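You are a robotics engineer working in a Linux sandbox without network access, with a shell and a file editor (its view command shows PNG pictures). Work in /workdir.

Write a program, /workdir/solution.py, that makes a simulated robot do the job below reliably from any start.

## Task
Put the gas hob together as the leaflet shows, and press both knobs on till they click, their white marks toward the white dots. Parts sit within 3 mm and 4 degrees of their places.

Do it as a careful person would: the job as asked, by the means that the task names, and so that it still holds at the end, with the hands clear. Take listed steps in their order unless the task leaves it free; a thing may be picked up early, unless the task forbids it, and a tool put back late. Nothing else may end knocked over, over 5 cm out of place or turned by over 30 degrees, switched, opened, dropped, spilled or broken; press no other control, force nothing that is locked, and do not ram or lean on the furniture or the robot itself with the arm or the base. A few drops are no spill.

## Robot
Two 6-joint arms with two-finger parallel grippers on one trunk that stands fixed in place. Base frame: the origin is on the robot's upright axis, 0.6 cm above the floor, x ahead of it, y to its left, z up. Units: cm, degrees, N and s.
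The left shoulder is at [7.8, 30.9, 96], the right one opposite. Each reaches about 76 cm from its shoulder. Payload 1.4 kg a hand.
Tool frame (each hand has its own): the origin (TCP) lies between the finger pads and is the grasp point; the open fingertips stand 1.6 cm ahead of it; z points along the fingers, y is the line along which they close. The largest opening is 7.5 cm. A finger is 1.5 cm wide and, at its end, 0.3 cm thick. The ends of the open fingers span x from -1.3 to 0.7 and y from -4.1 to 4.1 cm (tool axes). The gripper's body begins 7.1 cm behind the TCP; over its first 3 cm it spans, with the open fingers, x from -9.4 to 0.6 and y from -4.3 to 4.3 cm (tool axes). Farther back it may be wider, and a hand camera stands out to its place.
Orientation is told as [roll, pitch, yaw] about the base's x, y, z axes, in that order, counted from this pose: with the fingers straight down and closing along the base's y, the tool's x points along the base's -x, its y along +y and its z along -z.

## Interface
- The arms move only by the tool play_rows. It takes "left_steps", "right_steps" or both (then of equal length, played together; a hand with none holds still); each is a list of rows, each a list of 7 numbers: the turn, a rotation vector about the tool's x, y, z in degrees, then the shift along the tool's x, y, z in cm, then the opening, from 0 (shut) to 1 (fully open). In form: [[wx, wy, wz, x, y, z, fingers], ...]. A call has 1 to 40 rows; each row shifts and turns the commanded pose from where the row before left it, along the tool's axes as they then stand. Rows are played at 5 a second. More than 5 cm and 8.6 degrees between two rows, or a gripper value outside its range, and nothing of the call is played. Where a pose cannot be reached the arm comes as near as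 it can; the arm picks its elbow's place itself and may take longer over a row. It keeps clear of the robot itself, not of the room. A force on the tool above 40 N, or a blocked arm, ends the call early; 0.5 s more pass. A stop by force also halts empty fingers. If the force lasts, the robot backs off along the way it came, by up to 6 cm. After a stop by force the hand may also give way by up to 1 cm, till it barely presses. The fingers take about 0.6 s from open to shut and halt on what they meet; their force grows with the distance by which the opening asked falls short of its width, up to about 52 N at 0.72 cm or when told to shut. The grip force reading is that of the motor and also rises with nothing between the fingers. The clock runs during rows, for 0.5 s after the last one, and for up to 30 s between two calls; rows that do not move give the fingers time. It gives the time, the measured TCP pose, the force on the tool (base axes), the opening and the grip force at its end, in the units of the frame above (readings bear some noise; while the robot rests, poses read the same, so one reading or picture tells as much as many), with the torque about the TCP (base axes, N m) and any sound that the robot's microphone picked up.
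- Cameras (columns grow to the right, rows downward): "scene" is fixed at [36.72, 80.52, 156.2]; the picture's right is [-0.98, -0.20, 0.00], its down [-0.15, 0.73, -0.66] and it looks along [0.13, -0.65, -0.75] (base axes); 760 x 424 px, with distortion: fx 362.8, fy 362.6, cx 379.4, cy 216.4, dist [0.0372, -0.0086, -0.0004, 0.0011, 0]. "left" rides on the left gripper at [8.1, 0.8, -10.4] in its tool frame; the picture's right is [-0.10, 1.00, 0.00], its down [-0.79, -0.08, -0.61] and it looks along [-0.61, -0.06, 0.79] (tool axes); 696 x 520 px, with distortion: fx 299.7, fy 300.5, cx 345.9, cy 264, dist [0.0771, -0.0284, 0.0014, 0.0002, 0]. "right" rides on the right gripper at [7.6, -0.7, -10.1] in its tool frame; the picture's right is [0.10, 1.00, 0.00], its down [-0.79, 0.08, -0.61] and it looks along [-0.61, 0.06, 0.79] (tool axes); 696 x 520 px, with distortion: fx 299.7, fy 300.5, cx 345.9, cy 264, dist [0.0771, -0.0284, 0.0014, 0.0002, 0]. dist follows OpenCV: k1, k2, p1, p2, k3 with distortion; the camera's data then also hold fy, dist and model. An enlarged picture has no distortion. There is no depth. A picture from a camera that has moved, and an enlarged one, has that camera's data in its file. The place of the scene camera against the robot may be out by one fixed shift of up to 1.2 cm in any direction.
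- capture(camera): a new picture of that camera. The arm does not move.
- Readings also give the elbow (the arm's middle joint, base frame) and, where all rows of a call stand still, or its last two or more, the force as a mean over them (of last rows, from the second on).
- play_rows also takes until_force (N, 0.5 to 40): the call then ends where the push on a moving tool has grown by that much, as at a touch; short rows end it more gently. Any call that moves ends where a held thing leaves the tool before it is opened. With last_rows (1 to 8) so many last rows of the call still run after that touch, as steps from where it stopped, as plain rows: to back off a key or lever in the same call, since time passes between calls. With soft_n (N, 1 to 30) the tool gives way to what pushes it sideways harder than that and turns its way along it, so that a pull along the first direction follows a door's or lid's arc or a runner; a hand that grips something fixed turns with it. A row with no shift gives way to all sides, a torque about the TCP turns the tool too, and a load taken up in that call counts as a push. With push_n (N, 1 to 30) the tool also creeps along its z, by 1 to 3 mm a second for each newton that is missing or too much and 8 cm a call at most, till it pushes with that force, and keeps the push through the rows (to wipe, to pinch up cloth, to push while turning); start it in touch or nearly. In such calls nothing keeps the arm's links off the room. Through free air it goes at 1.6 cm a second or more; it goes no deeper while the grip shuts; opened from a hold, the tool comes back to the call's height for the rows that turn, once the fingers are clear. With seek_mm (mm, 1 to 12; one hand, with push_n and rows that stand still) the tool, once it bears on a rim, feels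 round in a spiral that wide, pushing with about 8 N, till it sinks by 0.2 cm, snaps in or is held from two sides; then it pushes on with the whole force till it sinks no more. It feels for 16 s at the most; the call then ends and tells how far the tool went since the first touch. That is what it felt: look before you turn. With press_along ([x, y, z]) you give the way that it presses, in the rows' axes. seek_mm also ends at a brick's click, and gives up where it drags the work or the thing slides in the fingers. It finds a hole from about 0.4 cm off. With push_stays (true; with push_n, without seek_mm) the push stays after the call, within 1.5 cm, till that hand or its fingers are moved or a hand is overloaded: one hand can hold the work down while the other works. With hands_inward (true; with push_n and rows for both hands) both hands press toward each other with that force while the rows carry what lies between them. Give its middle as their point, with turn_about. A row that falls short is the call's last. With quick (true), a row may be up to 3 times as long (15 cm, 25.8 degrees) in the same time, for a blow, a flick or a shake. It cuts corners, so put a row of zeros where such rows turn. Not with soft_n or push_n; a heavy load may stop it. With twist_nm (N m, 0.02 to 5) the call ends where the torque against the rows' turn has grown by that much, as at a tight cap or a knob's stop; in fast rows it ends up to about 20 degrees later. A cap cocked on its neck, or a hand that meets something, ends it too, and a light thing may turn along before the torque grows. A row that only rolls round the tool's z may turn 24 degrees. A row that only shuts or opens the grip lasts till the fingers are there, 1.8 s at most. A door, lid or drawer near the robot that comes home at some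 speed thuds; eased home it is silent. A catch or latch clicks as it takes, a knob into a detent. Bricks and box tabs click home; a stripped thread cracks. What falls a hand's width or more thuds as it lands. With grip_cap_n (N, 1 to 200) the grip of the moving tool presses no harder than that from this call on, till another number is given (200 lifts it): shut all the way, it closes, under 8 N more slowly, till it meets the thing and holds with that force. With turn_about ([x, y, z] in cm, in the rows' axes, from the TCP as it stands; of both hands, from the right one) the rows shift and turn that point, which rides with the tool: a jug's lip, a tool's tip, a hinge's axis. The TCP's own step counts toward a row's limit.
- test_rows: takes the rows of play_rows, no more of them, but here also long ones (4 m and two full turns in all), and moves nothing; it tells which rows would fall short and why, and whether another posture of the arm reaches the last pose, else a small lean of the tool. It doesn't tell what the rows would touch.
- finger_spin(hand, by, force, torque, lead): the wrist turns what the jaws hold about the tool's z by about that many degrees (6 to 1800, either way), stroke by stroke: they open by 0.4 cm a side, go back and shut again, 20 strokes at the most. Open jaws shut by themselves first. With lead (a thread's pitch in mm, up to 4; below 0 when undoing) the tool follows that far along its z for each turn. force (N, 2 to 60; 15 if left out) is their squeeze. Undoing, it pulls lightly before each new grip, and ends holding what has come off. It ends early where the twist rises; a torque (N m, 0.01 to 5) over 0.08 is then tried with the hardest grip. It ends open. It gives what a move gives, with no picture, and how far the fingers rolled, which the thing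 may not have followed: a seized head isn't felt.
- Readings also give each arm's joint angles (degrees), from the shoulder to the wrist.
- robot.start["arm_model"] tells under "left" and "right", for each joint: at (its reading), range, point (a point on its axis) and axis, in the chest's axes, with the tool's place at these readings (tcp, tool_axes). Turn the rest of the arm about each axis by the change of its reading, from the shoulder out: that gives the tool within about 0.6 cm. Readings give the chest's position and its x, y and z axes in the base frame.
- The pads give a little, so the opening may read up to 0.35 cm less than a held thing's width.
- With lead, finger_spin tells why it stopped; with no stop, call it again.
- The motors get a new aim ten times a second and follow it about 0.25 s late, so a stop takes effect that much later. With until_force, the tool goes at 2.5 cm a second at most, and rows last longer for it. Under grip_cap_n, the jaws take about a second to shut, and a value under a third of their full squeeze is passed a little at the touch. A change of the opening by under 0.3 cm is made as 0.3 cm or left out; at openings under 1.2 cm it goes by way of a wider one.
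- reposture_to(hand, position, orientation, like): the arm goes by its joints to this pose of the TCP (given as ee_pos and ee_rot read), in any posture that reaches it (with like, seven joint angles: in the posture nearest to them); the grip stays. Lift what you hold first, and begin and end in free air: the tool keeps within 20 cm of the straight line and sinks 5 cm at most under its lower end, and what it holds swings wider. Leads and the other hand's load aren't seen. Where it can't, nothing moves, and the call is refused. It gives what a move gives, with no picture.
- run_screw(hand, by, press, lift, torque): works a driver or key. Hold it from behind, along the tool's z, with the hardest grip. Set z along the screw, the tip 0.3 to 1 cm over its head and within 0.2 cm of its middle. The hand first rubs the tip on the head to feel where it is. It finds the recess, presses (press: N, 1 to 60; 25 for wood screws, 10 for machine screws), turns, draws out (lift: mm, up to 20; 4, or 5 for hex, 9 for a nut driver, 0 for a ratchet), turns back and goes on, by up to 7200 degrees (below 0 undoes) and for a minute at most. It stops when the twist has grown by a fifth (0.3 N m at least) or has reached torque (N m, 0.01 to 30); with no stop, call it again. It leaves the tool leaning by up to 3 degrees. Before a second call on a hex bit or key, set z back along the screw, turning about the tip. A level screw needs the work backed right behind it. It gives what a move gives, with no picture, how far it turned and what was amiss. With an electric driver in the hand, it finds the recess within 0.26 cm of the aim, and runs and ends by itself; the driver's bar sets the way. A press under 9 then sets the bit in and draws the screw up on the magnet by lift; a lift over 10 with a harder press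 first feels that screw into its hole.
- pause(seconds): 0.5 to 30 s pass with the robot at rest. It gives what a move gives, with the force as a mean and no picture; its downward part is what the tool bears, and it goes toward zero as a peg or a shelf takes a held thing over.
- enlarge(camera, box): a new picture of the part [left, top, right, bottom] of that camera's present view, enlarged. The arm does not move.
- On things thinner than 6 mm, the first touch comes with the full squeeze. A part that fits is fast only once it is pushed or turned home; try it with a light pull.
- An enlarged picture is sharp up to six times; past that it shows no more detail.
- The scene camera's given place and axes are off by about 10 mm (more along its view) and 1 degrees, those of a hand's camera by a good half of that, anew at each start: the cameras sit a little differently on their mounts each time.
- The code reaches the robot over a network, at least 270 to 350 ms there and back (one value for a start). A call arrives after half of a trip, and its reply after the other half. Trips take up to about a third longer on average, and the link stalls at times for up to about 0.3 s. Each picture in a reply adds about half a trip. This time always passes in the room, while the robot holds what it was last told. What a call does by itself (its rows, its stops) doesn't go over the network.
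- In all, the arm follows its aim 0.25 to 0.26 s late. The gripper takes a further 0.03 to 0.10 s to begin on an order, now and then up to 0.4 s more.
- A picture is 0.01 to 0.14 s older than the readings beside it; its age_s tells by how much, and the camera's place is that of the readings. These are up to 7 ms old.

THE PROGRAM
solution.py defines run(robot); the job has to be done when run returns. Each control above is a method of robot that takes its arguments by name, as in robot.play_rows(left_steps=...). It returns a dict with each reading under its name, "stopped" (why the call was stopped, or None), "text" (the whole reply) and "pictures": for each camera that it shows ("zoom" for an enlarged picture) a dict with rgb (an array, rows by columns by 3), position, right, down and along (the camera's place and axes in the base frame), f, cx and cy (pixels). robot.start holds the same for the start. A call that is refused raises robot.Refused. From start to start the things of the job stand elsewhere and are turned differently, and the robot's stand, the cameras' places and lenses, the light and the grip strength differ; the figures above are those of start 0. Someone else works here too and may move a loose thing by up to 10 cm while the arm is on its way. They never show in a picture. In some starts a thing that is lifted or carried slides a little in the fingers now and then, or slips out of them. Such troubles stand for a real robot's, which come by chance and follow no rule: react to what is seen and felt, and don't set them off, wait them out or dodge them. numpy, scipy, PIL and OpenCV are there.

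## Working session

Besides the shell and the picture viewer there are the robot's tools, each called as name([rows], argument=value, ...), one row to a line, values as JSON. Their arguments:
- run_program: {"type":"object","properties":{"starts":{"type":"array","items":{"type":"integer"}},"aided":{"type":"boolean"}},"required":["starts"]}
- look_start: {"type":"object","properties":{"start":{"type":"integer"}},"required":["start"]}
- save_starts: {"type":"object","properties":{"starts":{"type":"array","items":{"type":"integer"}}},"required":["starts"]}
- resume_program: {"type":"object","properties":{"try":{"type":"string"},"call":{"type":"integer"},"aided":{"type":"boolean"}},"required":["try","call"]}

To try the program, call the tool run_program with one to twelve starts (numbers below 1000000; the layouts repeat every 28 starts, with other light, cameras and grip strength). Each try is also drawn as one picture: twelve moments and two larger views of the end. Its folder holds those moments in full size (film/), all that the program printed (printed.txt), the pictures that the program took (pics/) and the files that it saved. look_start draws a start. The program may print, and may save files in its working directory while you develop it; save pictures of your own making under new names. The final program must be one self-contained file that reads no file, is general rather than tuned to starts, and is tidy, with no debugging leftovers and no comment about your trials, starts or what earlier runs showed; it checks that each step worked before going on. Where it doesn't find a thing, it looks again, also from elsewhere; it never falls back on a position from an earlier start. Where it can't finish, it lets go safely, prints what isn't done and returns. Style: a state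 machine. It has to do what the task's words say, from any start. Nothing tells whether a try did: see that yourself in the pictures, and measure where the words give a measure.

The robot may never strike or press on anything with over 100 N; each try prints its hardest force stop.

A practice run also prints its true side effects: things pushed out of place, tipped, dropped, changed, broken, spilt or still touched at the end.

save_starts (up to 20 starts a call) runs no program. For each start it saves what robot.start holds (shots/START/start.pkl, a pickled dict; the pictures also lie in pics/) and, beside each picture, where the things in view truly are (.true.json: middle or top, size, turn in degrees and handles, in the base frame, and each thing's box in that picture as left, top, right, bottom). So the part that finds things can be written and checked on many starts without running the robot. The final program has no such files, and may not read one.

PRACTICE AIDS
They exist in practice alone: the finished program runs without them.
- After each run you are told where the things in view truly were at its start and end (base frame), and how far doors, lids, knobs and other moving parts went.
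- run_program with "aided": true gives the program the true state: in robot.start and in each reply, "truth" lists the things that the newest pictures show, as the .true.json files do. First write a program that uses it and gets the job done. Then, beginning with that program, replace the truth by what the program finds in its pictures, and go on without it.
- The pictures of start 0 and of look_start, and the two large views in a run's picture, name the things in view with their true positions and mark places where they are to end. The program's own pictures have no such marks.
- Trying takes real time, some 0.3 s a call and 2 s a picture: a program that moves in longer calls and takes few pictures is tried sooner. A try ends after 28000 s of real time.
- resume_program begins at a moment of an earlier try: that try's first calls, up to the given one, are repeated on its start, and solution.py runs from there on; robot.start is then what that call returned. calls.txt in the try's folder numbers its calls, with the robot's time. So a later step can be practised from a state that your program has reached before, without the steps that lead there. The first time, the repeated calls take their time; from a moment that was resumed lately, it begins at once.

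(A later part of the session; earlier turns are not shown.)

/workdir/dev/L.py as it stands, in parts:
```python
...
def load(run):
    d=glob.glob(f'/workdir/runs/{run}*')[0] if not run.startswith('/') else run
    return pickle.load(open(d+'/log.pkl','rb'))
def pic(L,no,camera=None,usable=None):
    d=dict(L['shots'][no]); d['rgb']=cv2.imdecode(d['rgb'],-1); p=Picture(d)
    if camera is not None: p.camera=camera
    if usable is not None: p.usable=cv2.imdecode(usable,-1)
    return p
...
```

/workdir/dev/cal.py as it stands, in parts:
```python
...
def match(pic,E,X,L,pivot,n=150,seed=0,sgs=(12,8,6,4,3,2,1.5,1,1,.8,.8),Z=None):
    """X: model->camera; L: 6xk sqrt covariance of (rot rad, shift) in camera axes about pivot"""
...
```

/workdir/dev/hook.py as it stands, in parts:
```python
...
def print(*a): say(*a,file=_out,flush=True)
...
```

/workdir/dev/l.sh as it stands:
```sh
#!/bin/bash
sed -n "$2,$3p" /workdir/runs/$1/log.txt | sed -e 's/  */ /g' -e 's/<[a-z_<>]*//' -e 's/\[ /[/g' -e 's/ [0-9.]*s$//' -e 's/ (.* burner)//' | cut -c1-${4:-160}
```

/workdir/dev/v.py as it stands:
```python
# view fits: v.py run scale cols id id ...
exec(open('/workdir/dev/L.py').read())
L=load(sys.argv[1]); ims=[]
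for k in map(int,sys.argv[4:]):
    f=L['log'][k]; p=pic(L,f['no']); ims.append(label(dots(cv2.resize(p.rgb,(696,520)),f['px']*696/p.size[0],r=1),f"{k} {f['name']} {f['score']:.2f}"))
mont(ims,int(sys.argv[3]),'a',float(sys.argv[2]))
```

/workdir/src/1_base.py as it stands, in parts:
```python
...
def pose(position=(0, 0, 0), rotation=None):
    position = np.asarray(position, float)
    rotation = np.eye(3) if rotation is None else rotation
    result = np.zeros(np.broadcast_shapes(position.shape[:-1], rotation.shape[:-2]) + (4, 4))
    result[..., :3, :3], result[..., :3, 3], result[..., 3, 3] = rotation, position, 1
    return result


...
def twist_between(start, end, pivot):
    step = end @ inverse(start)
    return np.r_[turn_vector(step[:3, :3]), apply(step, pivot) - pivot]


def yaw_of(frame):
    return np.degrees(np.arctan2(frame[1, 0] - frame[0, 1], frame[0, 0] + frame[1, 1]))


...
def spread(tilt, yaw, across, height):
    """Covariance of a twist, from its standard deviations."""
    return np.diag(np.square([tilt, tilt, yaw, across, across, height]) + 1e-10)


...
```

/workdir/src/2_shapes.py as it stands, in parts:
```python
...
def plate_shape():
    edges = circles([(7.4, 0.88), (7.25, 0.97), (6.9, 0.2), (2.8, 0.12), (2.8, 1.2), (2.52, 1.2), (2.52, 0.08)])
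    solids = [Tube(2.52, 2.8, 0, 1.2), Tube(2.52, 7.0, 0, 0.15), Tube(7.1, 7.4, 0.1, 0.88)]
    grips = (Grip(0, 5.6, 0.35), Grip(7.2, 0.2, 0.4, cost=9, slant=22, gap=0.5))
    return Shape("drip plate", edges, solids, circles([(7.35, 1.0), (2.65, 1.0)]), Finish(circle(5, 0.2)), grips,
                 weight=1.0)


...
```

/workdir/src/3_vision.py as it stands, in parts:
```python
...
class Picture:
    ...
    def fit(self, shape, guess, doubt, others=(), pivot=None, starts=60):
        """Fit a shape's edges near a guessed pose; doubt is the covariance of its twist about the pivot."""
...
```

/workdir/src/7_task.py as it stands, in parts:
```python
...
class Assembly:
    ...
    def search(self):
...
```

```bash
cd /workdir && dev/l.sh 022_start8 205 275 170
```

```text
 fit#196 p22 knob _seek sc 0.36 n 95 d [0.03 -0.02 2.26 0.1 -0.16 0.01]
 fit#197 p22 knob _seek sc 0.34 n 94 d [0.02 -0.02 -3.91 0.14 -0.1 0.06]
 fit#198 p22 knob _seek sc 0.38 n 96 d [0.03 0.02 1.46 0.15 -0.16 0.03]
 fit#199 p22 knob _seek sc 0.39 n 97 d [0.03 -0.01 0.26 0.1 -0.19 -0.01]
 fit#200 p22 knob _seek sc 0.34 n 96 d [0.01 -0.01 -2.95 0.07 -0.13 0.03]
 fit#201 p22 knob _seek sc 0.32 n 95 d [0.03 -0.02 0.31 0.06 -0.13 -0.01]
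 fit#202 p22 knob _seek sc 0.34 n 96 d [0.05 -0.02 2.18 0.09 -0.16 0.02]
 fit#203 p22 knob _seek sc 0.35 n 95 d [0.01 -0.02 -4.35 0.15 -0.11 0.05]
 fit#204 p22 knob _seek sc 0.38 n 96 d [0.03 0.03 1.13 0.19 -0.14 0.06]
 fit#205 p22 knob _seek sc 0.34 n 96 d [0.03 0.04 -0.74 0.23 -0.1 0.1 ]
 fit#206 p22 knob _seek sc 0.35 n 96 d [0.03 -0.01 -2.81 0.05 -0.11 0.03]
 fit#207 p22 small burner cap _seek sc 0.61 n 52 d [0.03 -0.04 -0. -0.09 -0.13 -0.07]
 fit#208 p22 tray _seek sc 0.96 n 284 d [0.08 -0.28 0.64 0.18 -0.11 -0.27]
 fit#209 p22 tray _seek sc 0.71 n 316 d [-0.34 -0.53 0.59 -0.14 0.45 0.71]
 call 43
== choose right t125.7 real106
== locate right drip plate t125.7 real106
 fit#210 p23 hob sight sc 0.74 n 17 d [-0.06 0.03 0.03 -0.23 0.04 -0.19]
 fit#211 p23 hob sight sc 0.75 n 17 d [-0.05 0.03 0.03 -0.24 0.05 -0.2 ]
 fit#212 p23 tray refit sc 0.97 n 186 d [-0.39 0.38 0.1 -0.11 0.34 -0.48]
 fit#213 p23 drip plate refit sc 0.78 n 450 d [-0.01 0.67 -0. -0.45 -0. -0.27]
 fit#214 p23 small burner base refit sc 0.75 n 254 d [0.06 -0.08 0. -0.45 0.04 -0.41]
 fit#215 p23 small flame ring refit sc 0.87 n 393 d [-0.09 0.28 -0. -0.36 0.01 -0.22]
 fit#216 p24 drip plate refit sc 0.78 n 450 d [0.11 0.07 -0. -0.05 0.02 0.08]
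== plan right drip plate t134.2 real114
 grasp right 0 [-0. -38. 15.] 20.8 False part [70.92 -24.51 74.4 ] 0.1
== pick right drip plate t134.2 real115
 fit#217 p25 hob sight sc 0.00 n 0 d [0. 0. -0. 0. -0. 0.]
 fit#218 p25 hob sight sc 0.00 n 0 d [0. 0. -0. 0. -0. 0.]
 fit#219 p25 tray refit sc 0.84 n 161 d [-0.06 -1.05 0.22 -0.18 -0.35 1.33]
 fit#220 p25 drip plate refit sc 0.37 n 449 d [0.1 0.78 -0. 1.03 -0.17 0.86]
 fit#221 p25 small burner base refit sc 0.34 n 266 d [-0.04 -0.02 -0. 0.41 -0.05 0.71]
 fit#222 p25 drip plate _seek sc 0.48 n 449 d [-0.14 -0.85 0. -0.14 -0.1 0.06]
 fit#223 p25 drip plate _seek sc 0.32 n 447 d [0.03 -0.36 0. -0.07 -0.02 -0.03]
 fit#224 p25 drip plate _seek sc 0.32 n 442 d [-0.26 0.04 0. 0.25 0.16 0.74]
 fit#225 p25 drip plate _seek sc 0.23 n 449 d [0.13 -0.08 -0. 0.15 0.07 0.04]
 fit#226 p25 small burner base _seek sc 0.50 n 426 d [-0.31 -0. 0. 0.22 0.11 -0.09]
 fit#227 p25 small burner base _seek sc 0.18 n 449 d [0.03 0.52 -0. 0.32 -0.13 -0.08]
 fit#228 p25 small burner base _seek sc 0.24 n 449 d [-0.21 0.07 0. 0.18 0.03 0.17]
 fit#229 p25 small burner base _seek sc 0.40 n 325 d [0.06 -0.02 -0. 0.2 -0.25 1.07]
 keys {'left_mean force', 'right_mean force'}
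 open 7.2 -> 7.2
 fit#230 p26 drip plate refit sc 0.44 n 447 d [0.27 -1.71 0. 0.49 0.1 0.49]
PICK: the drip plate is not under the hand
== recover right drip plate t145.3 real124
 open 7.5 -> 7.5
 call 52
== choose right drip plate t150.6 real126
== locate right drip plate t150.6 real126
 fit#231 p27 hob sight sc 0.82 n 27 d [-0.19 0. -0.03 -0.08 -0.15 -0.43]
 fit#232 p27 hob sight sc 0.82 n 27 d [-0.22 -0.01 -0.02 -0.08 -0.15 -0.42]
 fit#233 p27 tray refit sc 0.89 n 200 d [-0.08 1. -0.42 -0.07 -0.01 -1.1 ]
 fit#234 p27 drip plate refit sc 0.78 n 450 d [-0.22 0.08 0. 0.03 -0.21 0.01]
 fit#235 p27 small burner base refit sc 0.76 n 241 d [0.05 0.05 0. 0.07 -0.18 0.04]
 fit#236 p27 small flame ring refit sc 0.87 n 384 d [0.01 0.06 -0. 0.05 -0.15 0.03]
 fit#237 p28 drip plate refit sc 0.79 n 450 d [0.19 -0.07 -0. -0.02 0.03 0.04]
== plan right drip plate t154.3 real131
 grasp right 7.2 [22. -22. -60.] 17.1 False part [70.94 -24.69 74.45] 0.1
== pick right drip plate t154.3 real133
 fit#238 p29 hob sight sc 0.00 n 0 d [0. 0. -0. 0. -0. 0.]
 fit#239 p29 hob sight sc 0.00 n 0 d [0. 0. -0. 0. -0. 0.]
 fit#240 p29 tray refit sc 0.93 n 151 d [0.29 0.16 0.24 0. 0.25 -0.18]
 fit#241 p29 drip plate refit sc 0.81 n 450 d [-0.08 0.29 -0. 0.03 0.04 -0.22]
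 open 1.2 -> 1.24
 fit#242 p30 drip plate refit sc 0.80 n 450 d [-0.01 -0.09 0. 0.01 0.08 0.01]
 nudge 1 [0.05 -0.37 0.08 0.21 -0.15 -0.04] -> [0.31 -0.01 0.19 0.06 -0.07 -0.11] 0.6 F[-1.2 -0.2 0.5] t171.5
 fit#243 p31 drip plate refit sc 0.80 n 448 d [-0.02 -0.06 0. 0.01 0.01 0.03]
 nudge 2 [0.05 -0.45 -0.12 0.31 -0.07 -0.15] -> [0.84 0.33 -0.24 -0.05 -0.06 0.03] 0.5 F[0.2 0.6 3. ] t177.8
 fit#244 p32 drip plate refit sc 0.77 n 444 d [-0.01 0.05 -0. 0.05 0.08 -0.03]
 nudge 0 [0.83 0.38 -0.24 -0. 0.02 0.01] -> [0.83 0.38 -0.24 -0. 0.02 0.01] 0.6 F[0.2 0.6 3. ] t177.8
 shut {'grip_cap_n': 7} 0.22 7.4
```

```bash
cd /workdir && grep -n -E "^==| tray " runs/022_start8/log.txt | awk -F: '$1>480' | grep -E "tray|pick" | sed -e 's/  */ /g' -e 's/<[a-z_<>]*//' | cut -c1-130
```

```text
485: fit#348 p92 tray refit sc 0.99 n 207 d [-0.01 0.06 -0.29 -0.1 -0.04 0.08] 0.1s
490:== pick left large flame ring (large burner) t603.1 real623
492: fit#352 p94 tray refit sc 0.99 n 176 d [ 0.13 0.01 -0.09 0.09 0.01 0.09] 0.1s
524: fit#365 p105 tray refit sc 0.98 n 208 d [-0.04 -0.25 0.07 0.17 0.01 -0.08] 0.1s
530:== pick left large burner cap (large burner) t666.9 real692
532: fit#370 p107 tray refit sc 0.99 n 183 d [-0.2 0.1 0.04 0.07 0. 0.04] 0.1s
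564: fit#383 p118 tray refit sc 0.97 n 172 d [ 0.13 -0.11 0.16 0.22 -0.12 -0.19] 0.1s
569:== pick right small burner cap (small burner) t751.4 real780
571: fit#387 p120 tray refit sc 0.98 n 150 d [-0.09 0.06 -0.12 -0.07 0.27 0.17] 0.1s
623: fit#416 p133 tray refit sc 0.48 n 243 d [0.42 1.01 0.27 0.26 0.86 0.92] 0.1s
674: fit#467 p133 tray _seek sc 0.44 n 315 d [-0.08 0.26 -1.56 0.03 -0.28 -0.32] 0.1s
675: fit#468 p133 tray _seek sc 0.94 n 236 d [-0.07 -0.2 -0.83 0.44 0.27 -0.37] 0.1s
679:== pick right pan support (small burner) t864.3 real1012
682: fit#472 p135 tray refit sc 0.96 n 227 d [-0.18 0.14 -0.14 0.04 -0.27 0.1 ] 0.1s
739: fit#510 p146 tray refit sc 0.96 n 279 d [ 0.37 0.04 -0.04 -0.48 -0.16 -0.25] 0.1s
780:== pick left pan support (large burner) t965.4 real1161
783: fit#551 p148 tray refit sc 0.97 n 275 d [ 0.17 -0.05 0.25 -0.04 0.25 0.02] 0.1s
863: fit#612 p159 tray refit sc 0.96 n 306 d [-0.27 0.03 0.02 -0.04 0.13 0.05] 0.1s
904:== pick left knob (large burner) t1046.2 real1249
906: fit#652 p161 tray refit sc 0.96 n 163 d [ 0.18 0.04 0.11 -0.09 -0.01 0.2 ] 0.1s
968: fit#689 p172 tray refit sc 0.96 n 247 d [-0.07 -0.1 0.07 -0.1 -0.07 -0.04] 0.1s
1033:== pick right knob (small burner) t1145.5 real1383
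1035: fit#753 p174 tray refit sc 0.96 n 197 d [-0.09 -0.05 0.05 0.12 0.16 0.13] 0.1s
```

```bash
cd /workdir && dev/l.sh 022_start8 560 632 170; python3 - <<'E'
exec(open('dev/L.py').read())
L=load('022_start8')
for k in (383,387,416,468,472,510,551,612,652,689,753):
    f=L['log'][k]; print(k,f['pose'][:3,3].round(1),round(yaw_of(f['pose']),1))
for k,f in enumerate(L['log']):
    if f['name']=='tray' and f['score']>0.85 and k<383: print(k,f['pose'][:3,3].round(1),round(yaw_of(f['pose']),1))
E
```

```text
 call 365
== choose left large burner cap t740.2 real770
== locate left small burner cap t740.2 real770
 fit#382 p118 hob sight sc 0.74 n 370 d [0.03 -0. -0.06 0.04 0.02 -0.13]
 fit#383 p118 tray refit sc 0.97 n 172 d [0.13 -0.11 0.16 0.22 -0.12 -0.19]
 fit#384 p118 small burner cap refit sc 0.77 n 88 d [0.03 0.03 0. 0.01 -0.09 0. ]
 fit#385 p119 small burner cap refit sc 0.80 n 195 d [-0. 0.04 0. -0.05 0.01 0.09]
== plan right small burner cap t751.4 real779
 grasp right 0 [0. -28. 30.] 4.3 False part [53.96 -13.03 74.85] 0.3
== pick right small burner cap t751.4 real780
 fit#386 p120 hob sight sc 0.71 n 331 d [0.09 0.06 0.04 0.15 0.06 0.1 ]
 fit#387 p120 tray refit sc 0.98 n 150 d [-0.09 0.06 -0.12 -0.07 0.27 0.17]
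 fit#388 p120 small burner cap refit sc 0.64 n 106 d [-0.1 0.09 -0. 0.04 0.12 -0.06]
 open 5.9 -> 5.9
 fit#389 p121 small burner cap refit sc 0.71 n 195 d [-0.32 0.29 -0. -0.1 -0.05 0.12]
 nudge 1 [0.12 -0.56 -0.13 0.27 -0.04 -0.13] -> [0.33 -0.14 0.04 0.07 0.08 -0.16] 0.7 F[0. -0.3 -0.3] t766.3
 fit#390 p122 small burner cap refit sc 0.68 n 194 d [-0.19 -0.02 0. 0.02 -0.02 -0.02]
 nudge 3 [0.14 -0.21 0.17 0.11 0.15 -0.28] -> [-0.28 -0.27 -0.02 0.09 0.03 -0.05] 0.6 F[2.2 1.1 0.2] t774.2
 fit#391 p123 small burner cap refit sc 0.61 n 195 d [0.53 -0.17 0. 0.04 -0.1 0.05]
 nudge 1 [0.25 -0.44 -0.02 0.13 -0.08 -0.01] -> [0.63 -0.25 0.11 0.08 -0. -0.02] 0.6 F[-0.4 -0.3 -0.6] t776.4
 shut {'grip_cap_n': 7} 4.72 6.3
 shut {'grip_cap_n': 200} 4.6 56.4
 fit#392 p124 small burner cap refit_held sc 0.67 n 167 d [0.2 -1.69 -0.11 0. -0.12 0. ]
== carry right small burner cap t787.5 real816
 fit#393 p125 hob sight sc 0.74 n 450 d [0.2 0.02 0.17 -0.08 -0.12 -0.04]
 fit#394 p126 small burner cap refit_held sc 0.72 n 154 d [-5.78 -4.77 -0.32 -0.2 0.09 -0.24]
== seat right small burner cap t795.6 real830
 fit#395 p127 hob sight sc 0.71 n 448 d [-0.09 0.34 0.12 -0.3 -0.09 -0.4 ]
 fit#396 p128 small burner cap refit_held sc 0.71 n 153 d [-0.06 -0.11 -0.01 0.01 0.01 -0.02]
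 nudge 7 [0.14 0.25 0.11 -0.2 0.13 -0.71] -> [-0.82 -0.24 -0.01 0.01 -0. -0.02] 0.9 F[1. 1.9 0. ] t813.8
 nudge 4 [-0.82 -0.24 -0.01 0.01 -0. -0.57] -> [-0.66 0.04 -0.07 -0.05 -0.12 -0.21] 2.1 F[1.5 1.6 3.6] t819.8
 nudge 4 [-0.66 0.04 -0.07 -0.04 -0.11 -0.36] -> [-0.73 0.11 -0.09 -0.13 -0.05 -0.34] 3.4 F[3.3 2.2 3.6] t825.8
 height [0.14 0.06 0.59] open 4.08
 fit#397 p129 hob sight sc 0.69 n 448 d [0.2 -0.19 -0.09 0.19 0.05 0.33]
 fit#398 p130 small burner cap refit_held sc 0.63 n 154 d [-0.11 0.3 -0.02 0.01 0.01 -0.02]
 fit#399 p130 small burner cap refit_held sc 0.63 n 154 d [-0.09 0.26 -0.01 0.02 0.02 -0.03]
 fit#400 p130 small burner cap refit_held sc 0.64 n 157 d [-4.94 8.16 -0.09 0.14 0.1 -0.15]
 fit#401 p130 small burner cap refit_held sc 0.62 n 153 d [5.48 -8.99 -0.01 0.02 0.02 -0.02]
 fit#402 p130 small burner cap refit_held sc 0.25 n 142 d [-0.39 1.02 0.05 -0.08 -0. 0.03]
 fit#403 p130 small burner cap refit_held sc 0.24 n 110 d [-2.45 3.25 0.13 0.22 0.11 0.07]
 fit#404 p130 small burner cap refit_held sc 0.24 n 135 d [-0.66 0.23 -0.35 0.08 0.12 -0. ]
 fit#405 p130 small burner cap refit_held sc 0.25 n 101 d [1.66 -0.21 -0.77 0.28 -0.01 0.57]
 fit#406 p130 small burner cap refit_held sc 0.63 n 154 d [-6.68 -3.55 0.04 0.02 0.02 -0.03]
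 fit#407 p130 small burner cap refit_held sc 0.65 n 153 d [-11.59 4.45 -0.26 0.14 0.11 -0.15]
 fit#408 p130 small burner cap refit_held sc 0.53 n 163 d [-3.03 -12.65 0.51 0.07 0.02 -0.1 ]
 fit#409 p130 small burner cap refit_held sc 0.28 n 125 d [-1.11 -1.29 -0.74 0.05 0.06 -0.05]
 fit#410 p130 small burner cap refit_held sc 0.22 n 103 d [-1.66 0.81 0.61 0.19 0.1 0.34]
 fit#411 p130 small burner cap refit_held sc 0.25 n 120 d [-0.9 0.65 -0.2 0.07 0.15 -0.01]
 fit#412 p130 small burner cap refit_held sc 0.24 n 106 d [-1.53 -3.94 1.83 0.07 0. 0.11]
 nudge 8 [0.19 -0.32 -0.22 0.33 0.03 0.17] -> [0.15 0.62 0.44 0.17 0.17 0.26] 3.4 F[1.1 1.6 -0.1] t843.2
 nudge 1 [0.15 0.62 0.44 0.17 0.17 -0.29] -> [-0.11 0.79 -0.06 0.05 -0.04 0.04] 0.7 F[4.3 1.6 0.1] t844.8
 nudge 2 [-0.11 0.79 -0.06 0.07 -0.03 -0.11] -> [-0.15 0.88 0.02 -0.01 0. 0.03] 0.6 F[3. 2.7 1.4] t847.9
 height [0.03 0.01 0.22] open 4.08
== inspect right small burner cap t847.9 real980
 open 5.9 -> 5.86
 open 7.5 -> 7.48
 fit#413 p131 hob sight sc 0.72 n 427 d [-0.12 -0.04 -0.17 -0.07 0. 0.07]
 fit#414 p132 small burner cap refit sc 0.93 n 129 d [-0.36 0.98 -0. 0.01 -0.11 -0.13]
 SEATED small burner cap [-0.01 -0.12 0.1 ] 0.2 0.0
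 call 427
== choose right small burner cap t857.3 real998
== locate right pan support t857.3 real998
 fit#415 p133 hob sight sc 0.86 n 129 d [-0.04 -0.08 0.07 -0.07 -0.06 0.01]
 fit#416 p133 tray refit sc 0.48 n 243 d [0.42 1.01 0.27 0.26 0.86 0.92]
 fit#417 p133 pan support refit sc 0.27 n 450 d [-0.03 0.17 1.05 0.96 -0.69 0.68]
 fit#418 p133 knob refit sc 0.09 n 212 d [-0.04 -0.04 -6.15 -0.21 0.32 0.13]
 fit#419 p133 pan support _seek sc 0.77 n 450 d [-0.17 -0.24 23.81 -0.09 -0.05 0.1 ]
 fit#420 p133 pan support _seek sc 0.78 n 449 d [-0.11 -0.28 -6.18 -0.09 -0.05 0.1 ]
 fit#421 p133 pan support _seek sc 0.78 n 449 d [-0.03 -0.3 -36.18 -0.09 -0.05 0.1 ]
 fit#422 p133 pan support _seek sc 0.19 n 449 d [0.49 0.23 -23.66 0.15 -0.09 -0.25]
 fit#423 p133 pan support _seek sc 0.15 n 449 d [0.14 -0.01 -7.29 0.09 -0.03 0.05]
 fit#424 p133 pan support _seek sc 0.20 n 450 d [0.15 0.17 -7.64 0.06 -0.03 0.06]
 fit#425 p133 pan support _seek sc 0.21 n 449 d [0.25 0.53 -28.98 0.28 -0.14 0.44]
383 [ 60.5 -23.   73.5] 14.9
387 [ 60.4 -22.8  73.7] 14.8
416 [ 60.7 -21.9  74.6] 15.0
468 [ 60.8 -22.4  74. ] 23.2
472 [ 60.8 -22.7  74.1] 23.0
510 [40.9 51.2 74.1] 14.5
551 [40.9 51.5 74.2] 14.8
612 [40.8 51.6 74.2] 14.8
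652 [40.8 51.6 74.4] 14.9
689 [ 60.7 -22.7  74.1] 23.1
753 [ 60.8 -22.6  74.2] 23.1
126 [41.1 51.3 74.1] 14.8
208 [ 60.4 -23.2  74.3] 14.6
212 [ 60.3 -22.9  73.8] 14.7
233 [ 60.1 -23.2  74. ] 14.5
240 [ 60.1 -23.   73.8] 14.8
275 [41.1 51.4 74.3] 14.5
281 [41.2 51.5 74.4] 14.6
295 [41.2 51.6 74.3] 14.7
299 [41.2 51.4 74.3] 14.8
312 [ 60.1 -23.1  73.9] 14.7
317 [ 60.  -22.9  73.7] 14.7
330 [ 60.3 -23.   73.6] 14.8
335 [ 60.3 -22.9  73.7] 14.7
348 [41.1 51.4 74.3] 14.5
352 [41.2 51.4 74.4] 14.4
365 [41.3 51.4 74.4] 14.5
370 [41.4 51.4 74.4] 14.5
```

```bash
cd /workdir && python3 dev/v.py 022_start8 0.7 3 387 389 391 392 393 416
```

```text
(no output)
```

View /workdir/view/a.png

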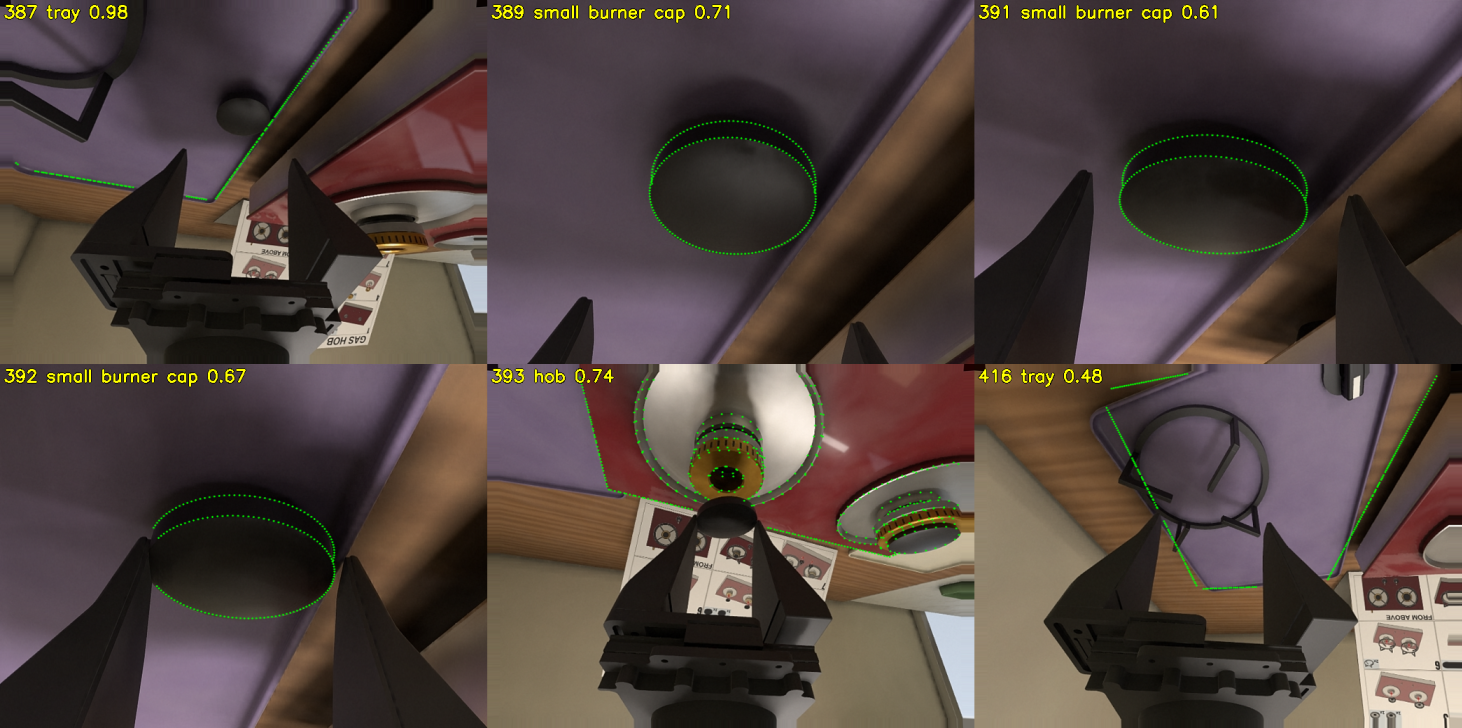

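```bash
cd /workdir && for r in 022_start8 022_start13; do grep -h -E "shut|grasp " runs/$r/log.txt | sed -e 's/  */ /g' -e "s/{'grip_cap_n': //" | cut -c1-60 | paste - - - | cut -c1-150; done; dev/l.sh 022_start8 275 300; sed -n 58,75p runs/022_start8/calls.txt | cut -c1-200
```

```text
 grasp right 0 [ -0. -38. 15.] 20.8 False part [ 70.92 -24.5	 grasp right 7.2 [ 22. -22. -60.] 17.1 False part [ 70.94 -2	 shut 7} 0.22 7.4
 shut 200} 0.22 7.3	 grasp left 0 [ 0. -15. 30.] 0.7 False part [49.37 58.08 74.	 shut 7} 5.58 10.5
 shut 200} 5.52 54.6	 grasp left 3.45 [ 0. -15. -15.] 3.4 False part [56.03 46.27	 shut 7} 0.56 9.7
 shut 200} 0.48 57.4	 grasp right 2.65 [ 44. -8. -75.] 20.0 False part [73.81 -6.	 shut 7} 0.92 29.8
 shut 200} 0.9 57.4	 grasp right 0 [ 0. -28. 15.] 3.1 False part [ 61.52 -13.59 	 shut 7} 5.76 10.9
 shut 200} 5.7 55.1	 grasp left 2.9000000000000004 [ 0. -15. 15.] 3.2 False part	 shut 7} 1.72 8.4
 shut 200} 1.64 48.5	 grasp left 0 [ 0. -15. 15.] 1.2 False part [37.3 41.13 74.8	 shut 7} 5.8 10.9
 shut 200} 5.74 53.7	 grasp right 0 [ 0. -28. 30.] 4.3 False part [ 53.96 -13.03 	 shut 7} 4.72 6.3
 shut 200} 4.6 56.4	 grasp right 4.7 [ 0. -22. -45.] 1.4 False part [ 54.24 -30.	 shut 7} 0.58 6.9
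 shut 200} 0.54 57.7	 grasp left 4.7 [ -0. -15. 45.] 0.8 False part [30.94 53.17 	 shut 7} 0.58 6.4
 shut 200} 0.54 56.7	 grasp left 0 [0. 0. 0.] 2.9 False part [28.98 38.82 74.87] 	 shut 7} 1.32 7.7
 shut 200} 1.24 57.7	 grasp right 0 [ 0. -15. 0.] 1.3 False part [ 41.65 -19.57 7	 shut 7} 1.32 5.9
 shut 200} 1.24 52.8		
 grasp right 0 [ -0. -33. -30.] 5.5 False part [ 65.66 -36.0	 shut 7} 5.64 7.2	 shut 200} 5.56 52.8
 grasp left 0 [ 0. -15. 30.] 0.5 False part [44.81 47.85 75.	 shut 7} 5.64 6.8	 shut 200} 5.59 52.1
 grasp left 3.45 [ 0. -15. 45.] 3.6 False part [59.11 35.26 	 shut 7} 0.47 9.7	 shut 200} 0.39 56.8
 grasp right 0 [ -0. -46. -0.] 10.9 False part [ 70.33 -20.4	 shut 7} 5.75 5.6	 shut 200} 5.67 52.8
 grasp right 0 [ 0. -15. -30.] 0.6 False part [ 53.71 -24.4 	 shut 7} 5.75 6.9	 shut 200} 5.67 53.0
 grasp left 2.9000000000000004 [ 0. -15. 15.] 3.2 False part	 shut 7} 1.72 9.7	 shut 200} 1.64 49.2
 grasp left 0 [ 0. -15. 30.] 1.4 False part [31.74 31.49 75.	 shut 7} 5.8 5.9	 shut 200} 5.72 56.1
 grasp right 0 [ 0. -15. -0.] 1.3 False part [ 45.61 -26.56 	 shut 7} 4.21 6.2	 shut 200} 4.11 52.4
 grasp right 4.7 [ 0. -15. -45.] 0.6 False part [ 46.98 -39.	 shut 7} 0.57 6.7	 shut 200} 0.55 56.6
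 grasp left 4.7 [ -0. -15. 45.] 0.7 False part [26.07 43.78 	 shut 7} 0.57 6.9	 shut 200} 0.55 57.0
 grasp left 0 [0. 0. 0.] 8.3 False part [23.36 29.6 75.28] 0	 shut 7} 1.3 7.0	 shut 200} 1.22 56.7
 grasp right 0 [ 0. -15. -180.] 1.6 True part [ 37.12 -26.64	 shut 7} 1.3 6.1	 shut 200} 1.25 57.0
 grasp right 0 [ 0. -8. 0.] 2.5 False part [ 36.8 -26.87 75.	 shut 7} 1.3 7.8	 shut 200} 1.22 56.8
 shut {'grip_cap_n': 7} 0.22 7.4
 shut {'grip_cap_n': 200} 0.22 7.3
 fit#245 p33 drip plate refit_held sc 0.53 n 440 d [-2.47 4.26 4.66 -0.45 0.67 -0.1 ]
 fit#246 p33 drip plate refit_held sc 0.22 n 441 d [1.91 0.62 -3.34 0.06 -0.2 0.25]
 fit#247 p33 drip plate refit_held sc 0.24 n 447 d [-2.86 -2.24 2.64 -0.14 0.1 -0.03]
 fit#248 p33 drip plate refit_held sc 0.25 n 437 d [-7.9 2.59 -3.68 0.26 -0.24 0.46]
 fit#249 p33 drip plate refit_held sc 0.23 n 448 d [0.65 -0.24 1.72 -0.06 0.02 -0.12]
 fit#250 p33 drip plate refit_held sc 0.19 n 414 d [0.88 -3.76 -4.02 0.04 -0.26 0.21]
 fit#251 p33 drip plate refit_held sc 0.19 n 447 d [4.5 3.19 1.8 -0.08 0.03 -0.12]
 fit#252 p33 drip plate refit_held sc 0.25 n 205 d [3.62 -1.09 -1.06 0.14 -0.05 0.29]
 fit#253 p33 drip plate refit_held sc 0.24 n 436 d [0.98 1.47 0.65 -0.15 -0.07 0.1 ]
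 fit#254 p33 drip plate refit_held sc 0.20 n 442 d [2.65 2.78 0.61 -0.15 -0.07 0.06]
 fit#255 p33 drip plate refit_held sc 0.23 n 430 d [-1.11 1.2 -1.91 0.11 -0.1 0.05]
 fit#256 p33 drip plate refit_held sc 0.20 n 447 d [-0.77 3.43 1.76 -0. 0.09 -0.24]
 fit#257 p33 drip plate refit_held sc 0.24 n 410 d [-3.04 -3.64 -3.68 0.22 -0.3 0.7 ]
 fit#258 p33 drip plate refit_held sc 0.15 n 450 d [-1.49 3.31 -1.94 0.02 -0.08 -0.17]
 fit#259 p33 drip plate refit_held sc 0.20 n 349 d [-2.45 1.11 1.21 0.01 -0.01 0.01]
 fit#260 p33 drip plate refit_held sc 0.25 n 430 d [-4.38 3.75 -4.96 0.27 -0.17 0.37]
 fit#261 p33 drip plate refit_held sc 0.22 n 435 d [-1.95 5.29 0.8 -0.2 -0.04 -0.13]
 fit#262 p33 drip plate refit_held sc 0.25 n 428 d [-6.6 5.25 -0.91 0.18 -0.04 0.11]
 fit#263 p33 drip plate refit_held sc 0.18 n 445 d [-4.55 9.86 -0.39 -0.15 0.01 -0.31]
 fit#264 p33 drip plate refit_held sc 0.26 n 413 d [-10.6 3.79 -5.1 0.11 -0.62 0.65]
 fit#265 p33 drip plate refit_held sc 0.14 n 450 d [-1.5 5.94 -0.49 -0.03 0.05 -0.15]
 fit#266 p33 drip plate refit_held sc 0.10 n 351 d [-1.27 -1.12 -0.56 0.07 -0.29 0.43]
== carry right drip plate t185.3 real169
 fit#267 p34 hob sight sc 0.78 n 294 d [0.16 0.17 -0.21 -0.2 0.16 -0.3 ]
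58 166.3 s play_rows
59 166.7 s enlarge
60 170.0 s play_rows
61 171.5 s play_rows
62 171.9 s enlarge
63 174.9 s play_rows
64 176.4 s play_rows
65 177.8 s play_rows
66 178.2 s enlarge
67 181.4 s play_rows
68 182.7 s play_rows
69 185.3 s play_rows
70 185.7 s enlarge
71 196.4 s play_rows
72 196.9 s capture
73 197.7 s enlarge
74 200.9 s play_rows
75 201.3 s capture
```

```bash
cd /workdir && python3 - <<'E'
import re,glob,collections
D=collections.defaultdict(list)
for f in sorted(glob.glob('runs/01[4-9]*/log.txt')+glob.glob('runs/02*/log.txt')):
    name=None
    for l in open(f):
        if l.startswith('== plan'): name=' '.join(l.split('(')[0].split()[3:])
        m=re.match(r'\s+grasp \w+ ([\d.]+) \[\s*([-\d.]+)',l)
        if m: key=(name,round(float(m[1]),1),abs(round(float(m[2]))))
        m=re.search(r'height .* open ([\d.]+)',l)
        if m: D[key].append(float(m[1]))
for k in sorted(D): print(k,len(D[k]),min(D[k]),max(D[k]))
E
```

```text
('drip plate', 0.0, 0) 23 5.51 5.68
('drip plate', 7.2, 22) 5 0.16 0.24
('knob', 0.0, 0) 22 1.22 1.28
('large burner base', 3.5, 0) 9 0.31 0.48
('large burner base', 3.5, 32) 3 0.29 0.43
('large burner base', 3.5, 44) 2 0.26 0.46
('large burner cap', 0.0, 0) 15 5.67 5.74
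('large flame ring', 2.9, 0) 13 1.58 1.68
('pan support', 4.7, 0) 23 0.54 0.56
('small burner base', 0.0, 0) 9 5.62 5.71
('small burner base', 2.6, 38) 2 0.44 0.46
('small burner base', 2.6, 44) 1 0.9 0.9
('small burner cap', 0.0, 0) 13 4.08 4.13
('small flame ring', 0.0, 0) 12 5.59 5.71
```

```bash
cd /workdir && cat dev/L.py dev/T.py; dev/l.sh 022_start8 300 312; python3 - <<'E'
exec(open('dev/L.py').read())
L=load('022_start8'); sh=plate_shape()
f=L['log'][245]; p=pic(L,f['no']); p.camera=f['camera']; p.usable=cv2.imdecode(f['usable'],0)
r=p.fit(sh,f['guess'],f['doubt'],(),f['pivot']); print(r.score)
for i in range(3):
    r=p.fit(sh,r.pose,f['doubt'],(),f['pivot']); print(r.score,twist_between(f['guess'],r.pose,f['pivot']))
for st in (60,200,400):
    r=p.fit(sh,f['guess'],spread(4,4,.35,.35),(),f['pivot'],st); print(st,r.score,twist_between(f['guess'],r.pose,f['pivot']))
f=L['log'][220]; p=pic(L,f['no']); p.camera=f['camera']; p.usable=cv2.imdecode(f['usable'],0)
for st in (60,200,400):
    r=p.fit(sh,f['guess'],f['doubt']*6,(),f['pivot'],st); print(st,r.score,twist_between(f['guess'],r.pose,r.pose[:3,3]))
E
python3 dev/v.py 022_start8 0.7 3 244 245 268
```

```text
# offline access to the solution's library + logs
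import glob,pickle,sys
_src=''.join(open(f).read() for f in sorted(glob.glob('/workdir/src/*.py')))
exec(compile(_src,'src','exec'))
np.set_printoptions(precision=2, suppress=True, linewidth=200)
def load(run):
    d=glob.glob(f'/workdir/runs/{run}*')[0] if not run.startswith('/') else run
    return pickle.load(open(d+'/log.pkl','rb'))
def pic(L,no,camera=None,usable=None):
    d=dict(L['shots'][no]); d['rgb']=cv2.imdecode(d['rgb'],-1); p=Picture(d)
    if camera is not None: p.camera=camera
    if usable is not None: p.usable=cv2.imdecode(usable,-1)
    return p
def mont(ims,cols,out,scale=1):
    h=max(i.shape[0] for i in ims); w=max(i.shape[1] for i in ims)
    rows=(len(ims)+cols-1)//cols; M=np.zeros((rows*h,cols*w,3),np.uint8)
    for k,i in enumerate(ims): M[k//cols*h:k//cols*h+i.shape[0],k%cols*w:k%cols*w+i.shape[1]]=i
    if scale!=1: M=cv2.resize(M,None,fx=scale,fy=scale,interpolation=cv2.INTER_AREA)
    cv2.imwrite('/workdir/view/'+out+'.png',M[...,::-1])
def label(im,t):
    im=im.copy(); cv2.putText(im,t,(5,25),0,0.8,(0,0,0),4); cv2.putText(im,t,(5,25),0,0.8,(255,255,0),2); return im
def dots(im,px,c=(0,255,0),r=1):
    for p in px:
        if np.abs(p).max()<5000: cv2.circle(im,(int(p[0]*16),int(p[1]*16)),r*12,c,-1,cv2.LINE_AA,4)
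    return im
import json,glob,numpy as np
def truth(s):
    out=[]
    for f in sorted(glob.glob(f'/workdir/shots/{s}/pics/*.true.json')):
        t=json.load(open(f))
        for x in (t if isinstance(t,list) else t['things']):
            if not any(y['name']==x['name'] and y.get('centre')==x.get('centre') for y in out): out.append(x)
    return out
 fit#267 p34 hob sight sc 0.78 n 294 d [0.16 0.17 -0.21 -0.2 0.16 -0.3 ]
 fit#268 p35 drip plate refit_held sc 0.75 n 442 d [-0.78 -0.16 0.35 -0.04 -0.08 0.1 ]
== seat right drip plate t196.4 real184
 fit#269 p36 hob sight sc 0.79 n 245 d [0.03 -0.03 -0.04 0.02 0.02 -0.02]
 fit#270 p37 drip plate refit_held sc 0.73 n 441 d [-0.12 -0.05 -0.01 0. -0. 0. ]
 nudge 3 [0.41 0.59 0.01 -0.13 0.02 -0.63] -> [0.23 -0.06 -0.09 0.02 -0.04 0.14] 0.9 F[-2.1 -0.6 -0.8] t207.1
 nudge 3 [0.23 -0.06 -0.09 0.02 -0.04 -0.41] -> [1.02 0.51 -0.66 0.07 -0.04 -0.08] 0.8 F[1.1 0.4 -0.4] t211.6
 nudge 3 [1.02 0.51 -0.66 0.07 -0.04 -0.73] -> [1.28 0.04 -0.2 0.01 -0.01 -0.04] 0.9 F[0.2 -0.6 0.1] t216.2
 nudge 3 [1.28 0.04 -0.2 0.01 -0.01 -0.64] -> [1.42 -0.29 -0.21 0.07 -0.01 -0.03] 1.0 F[0. 0.2 -0.5] t220.7
 height [-0.07 0.01 0.08] open 0.22
== inspect right drip plate t220.7 real208
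 open 1.2 -> 1.24
 open 7.5 -> 7.48
0.53228618229019
0.7382409853725517 [-2.59  4.57  5.03 -0.53  0.68  0.  ]
0.737855747056378 [-2.6   4.58  5.04 -0.54  0.68  0.01]
0.73787379554795 [-2.6   4.58  5.04 -0.54  0.68  0.01]
60 0.2155795254632275 [ 1.91  0.62 -3.34  0.06 -0.2   0.25]
200 0.7414693166699954 [-2.47  4.64  8.03 -0.31  0.38  0.  ]
400 0.7415139226026627 [-2.47  4.64  8.03 -0.31  0.38  0.  ]
60 0.5421925212014231 [ 0.62 -3.21  0.    1.07  0.05  1.36]
200 0.5736116326918071 [-0.77 -2.12  0.    1.22  0.3   1.4 ]
400 0.7932594198521593 [-0.23 -1.64  0.    1.39  0.24  1.39]
```

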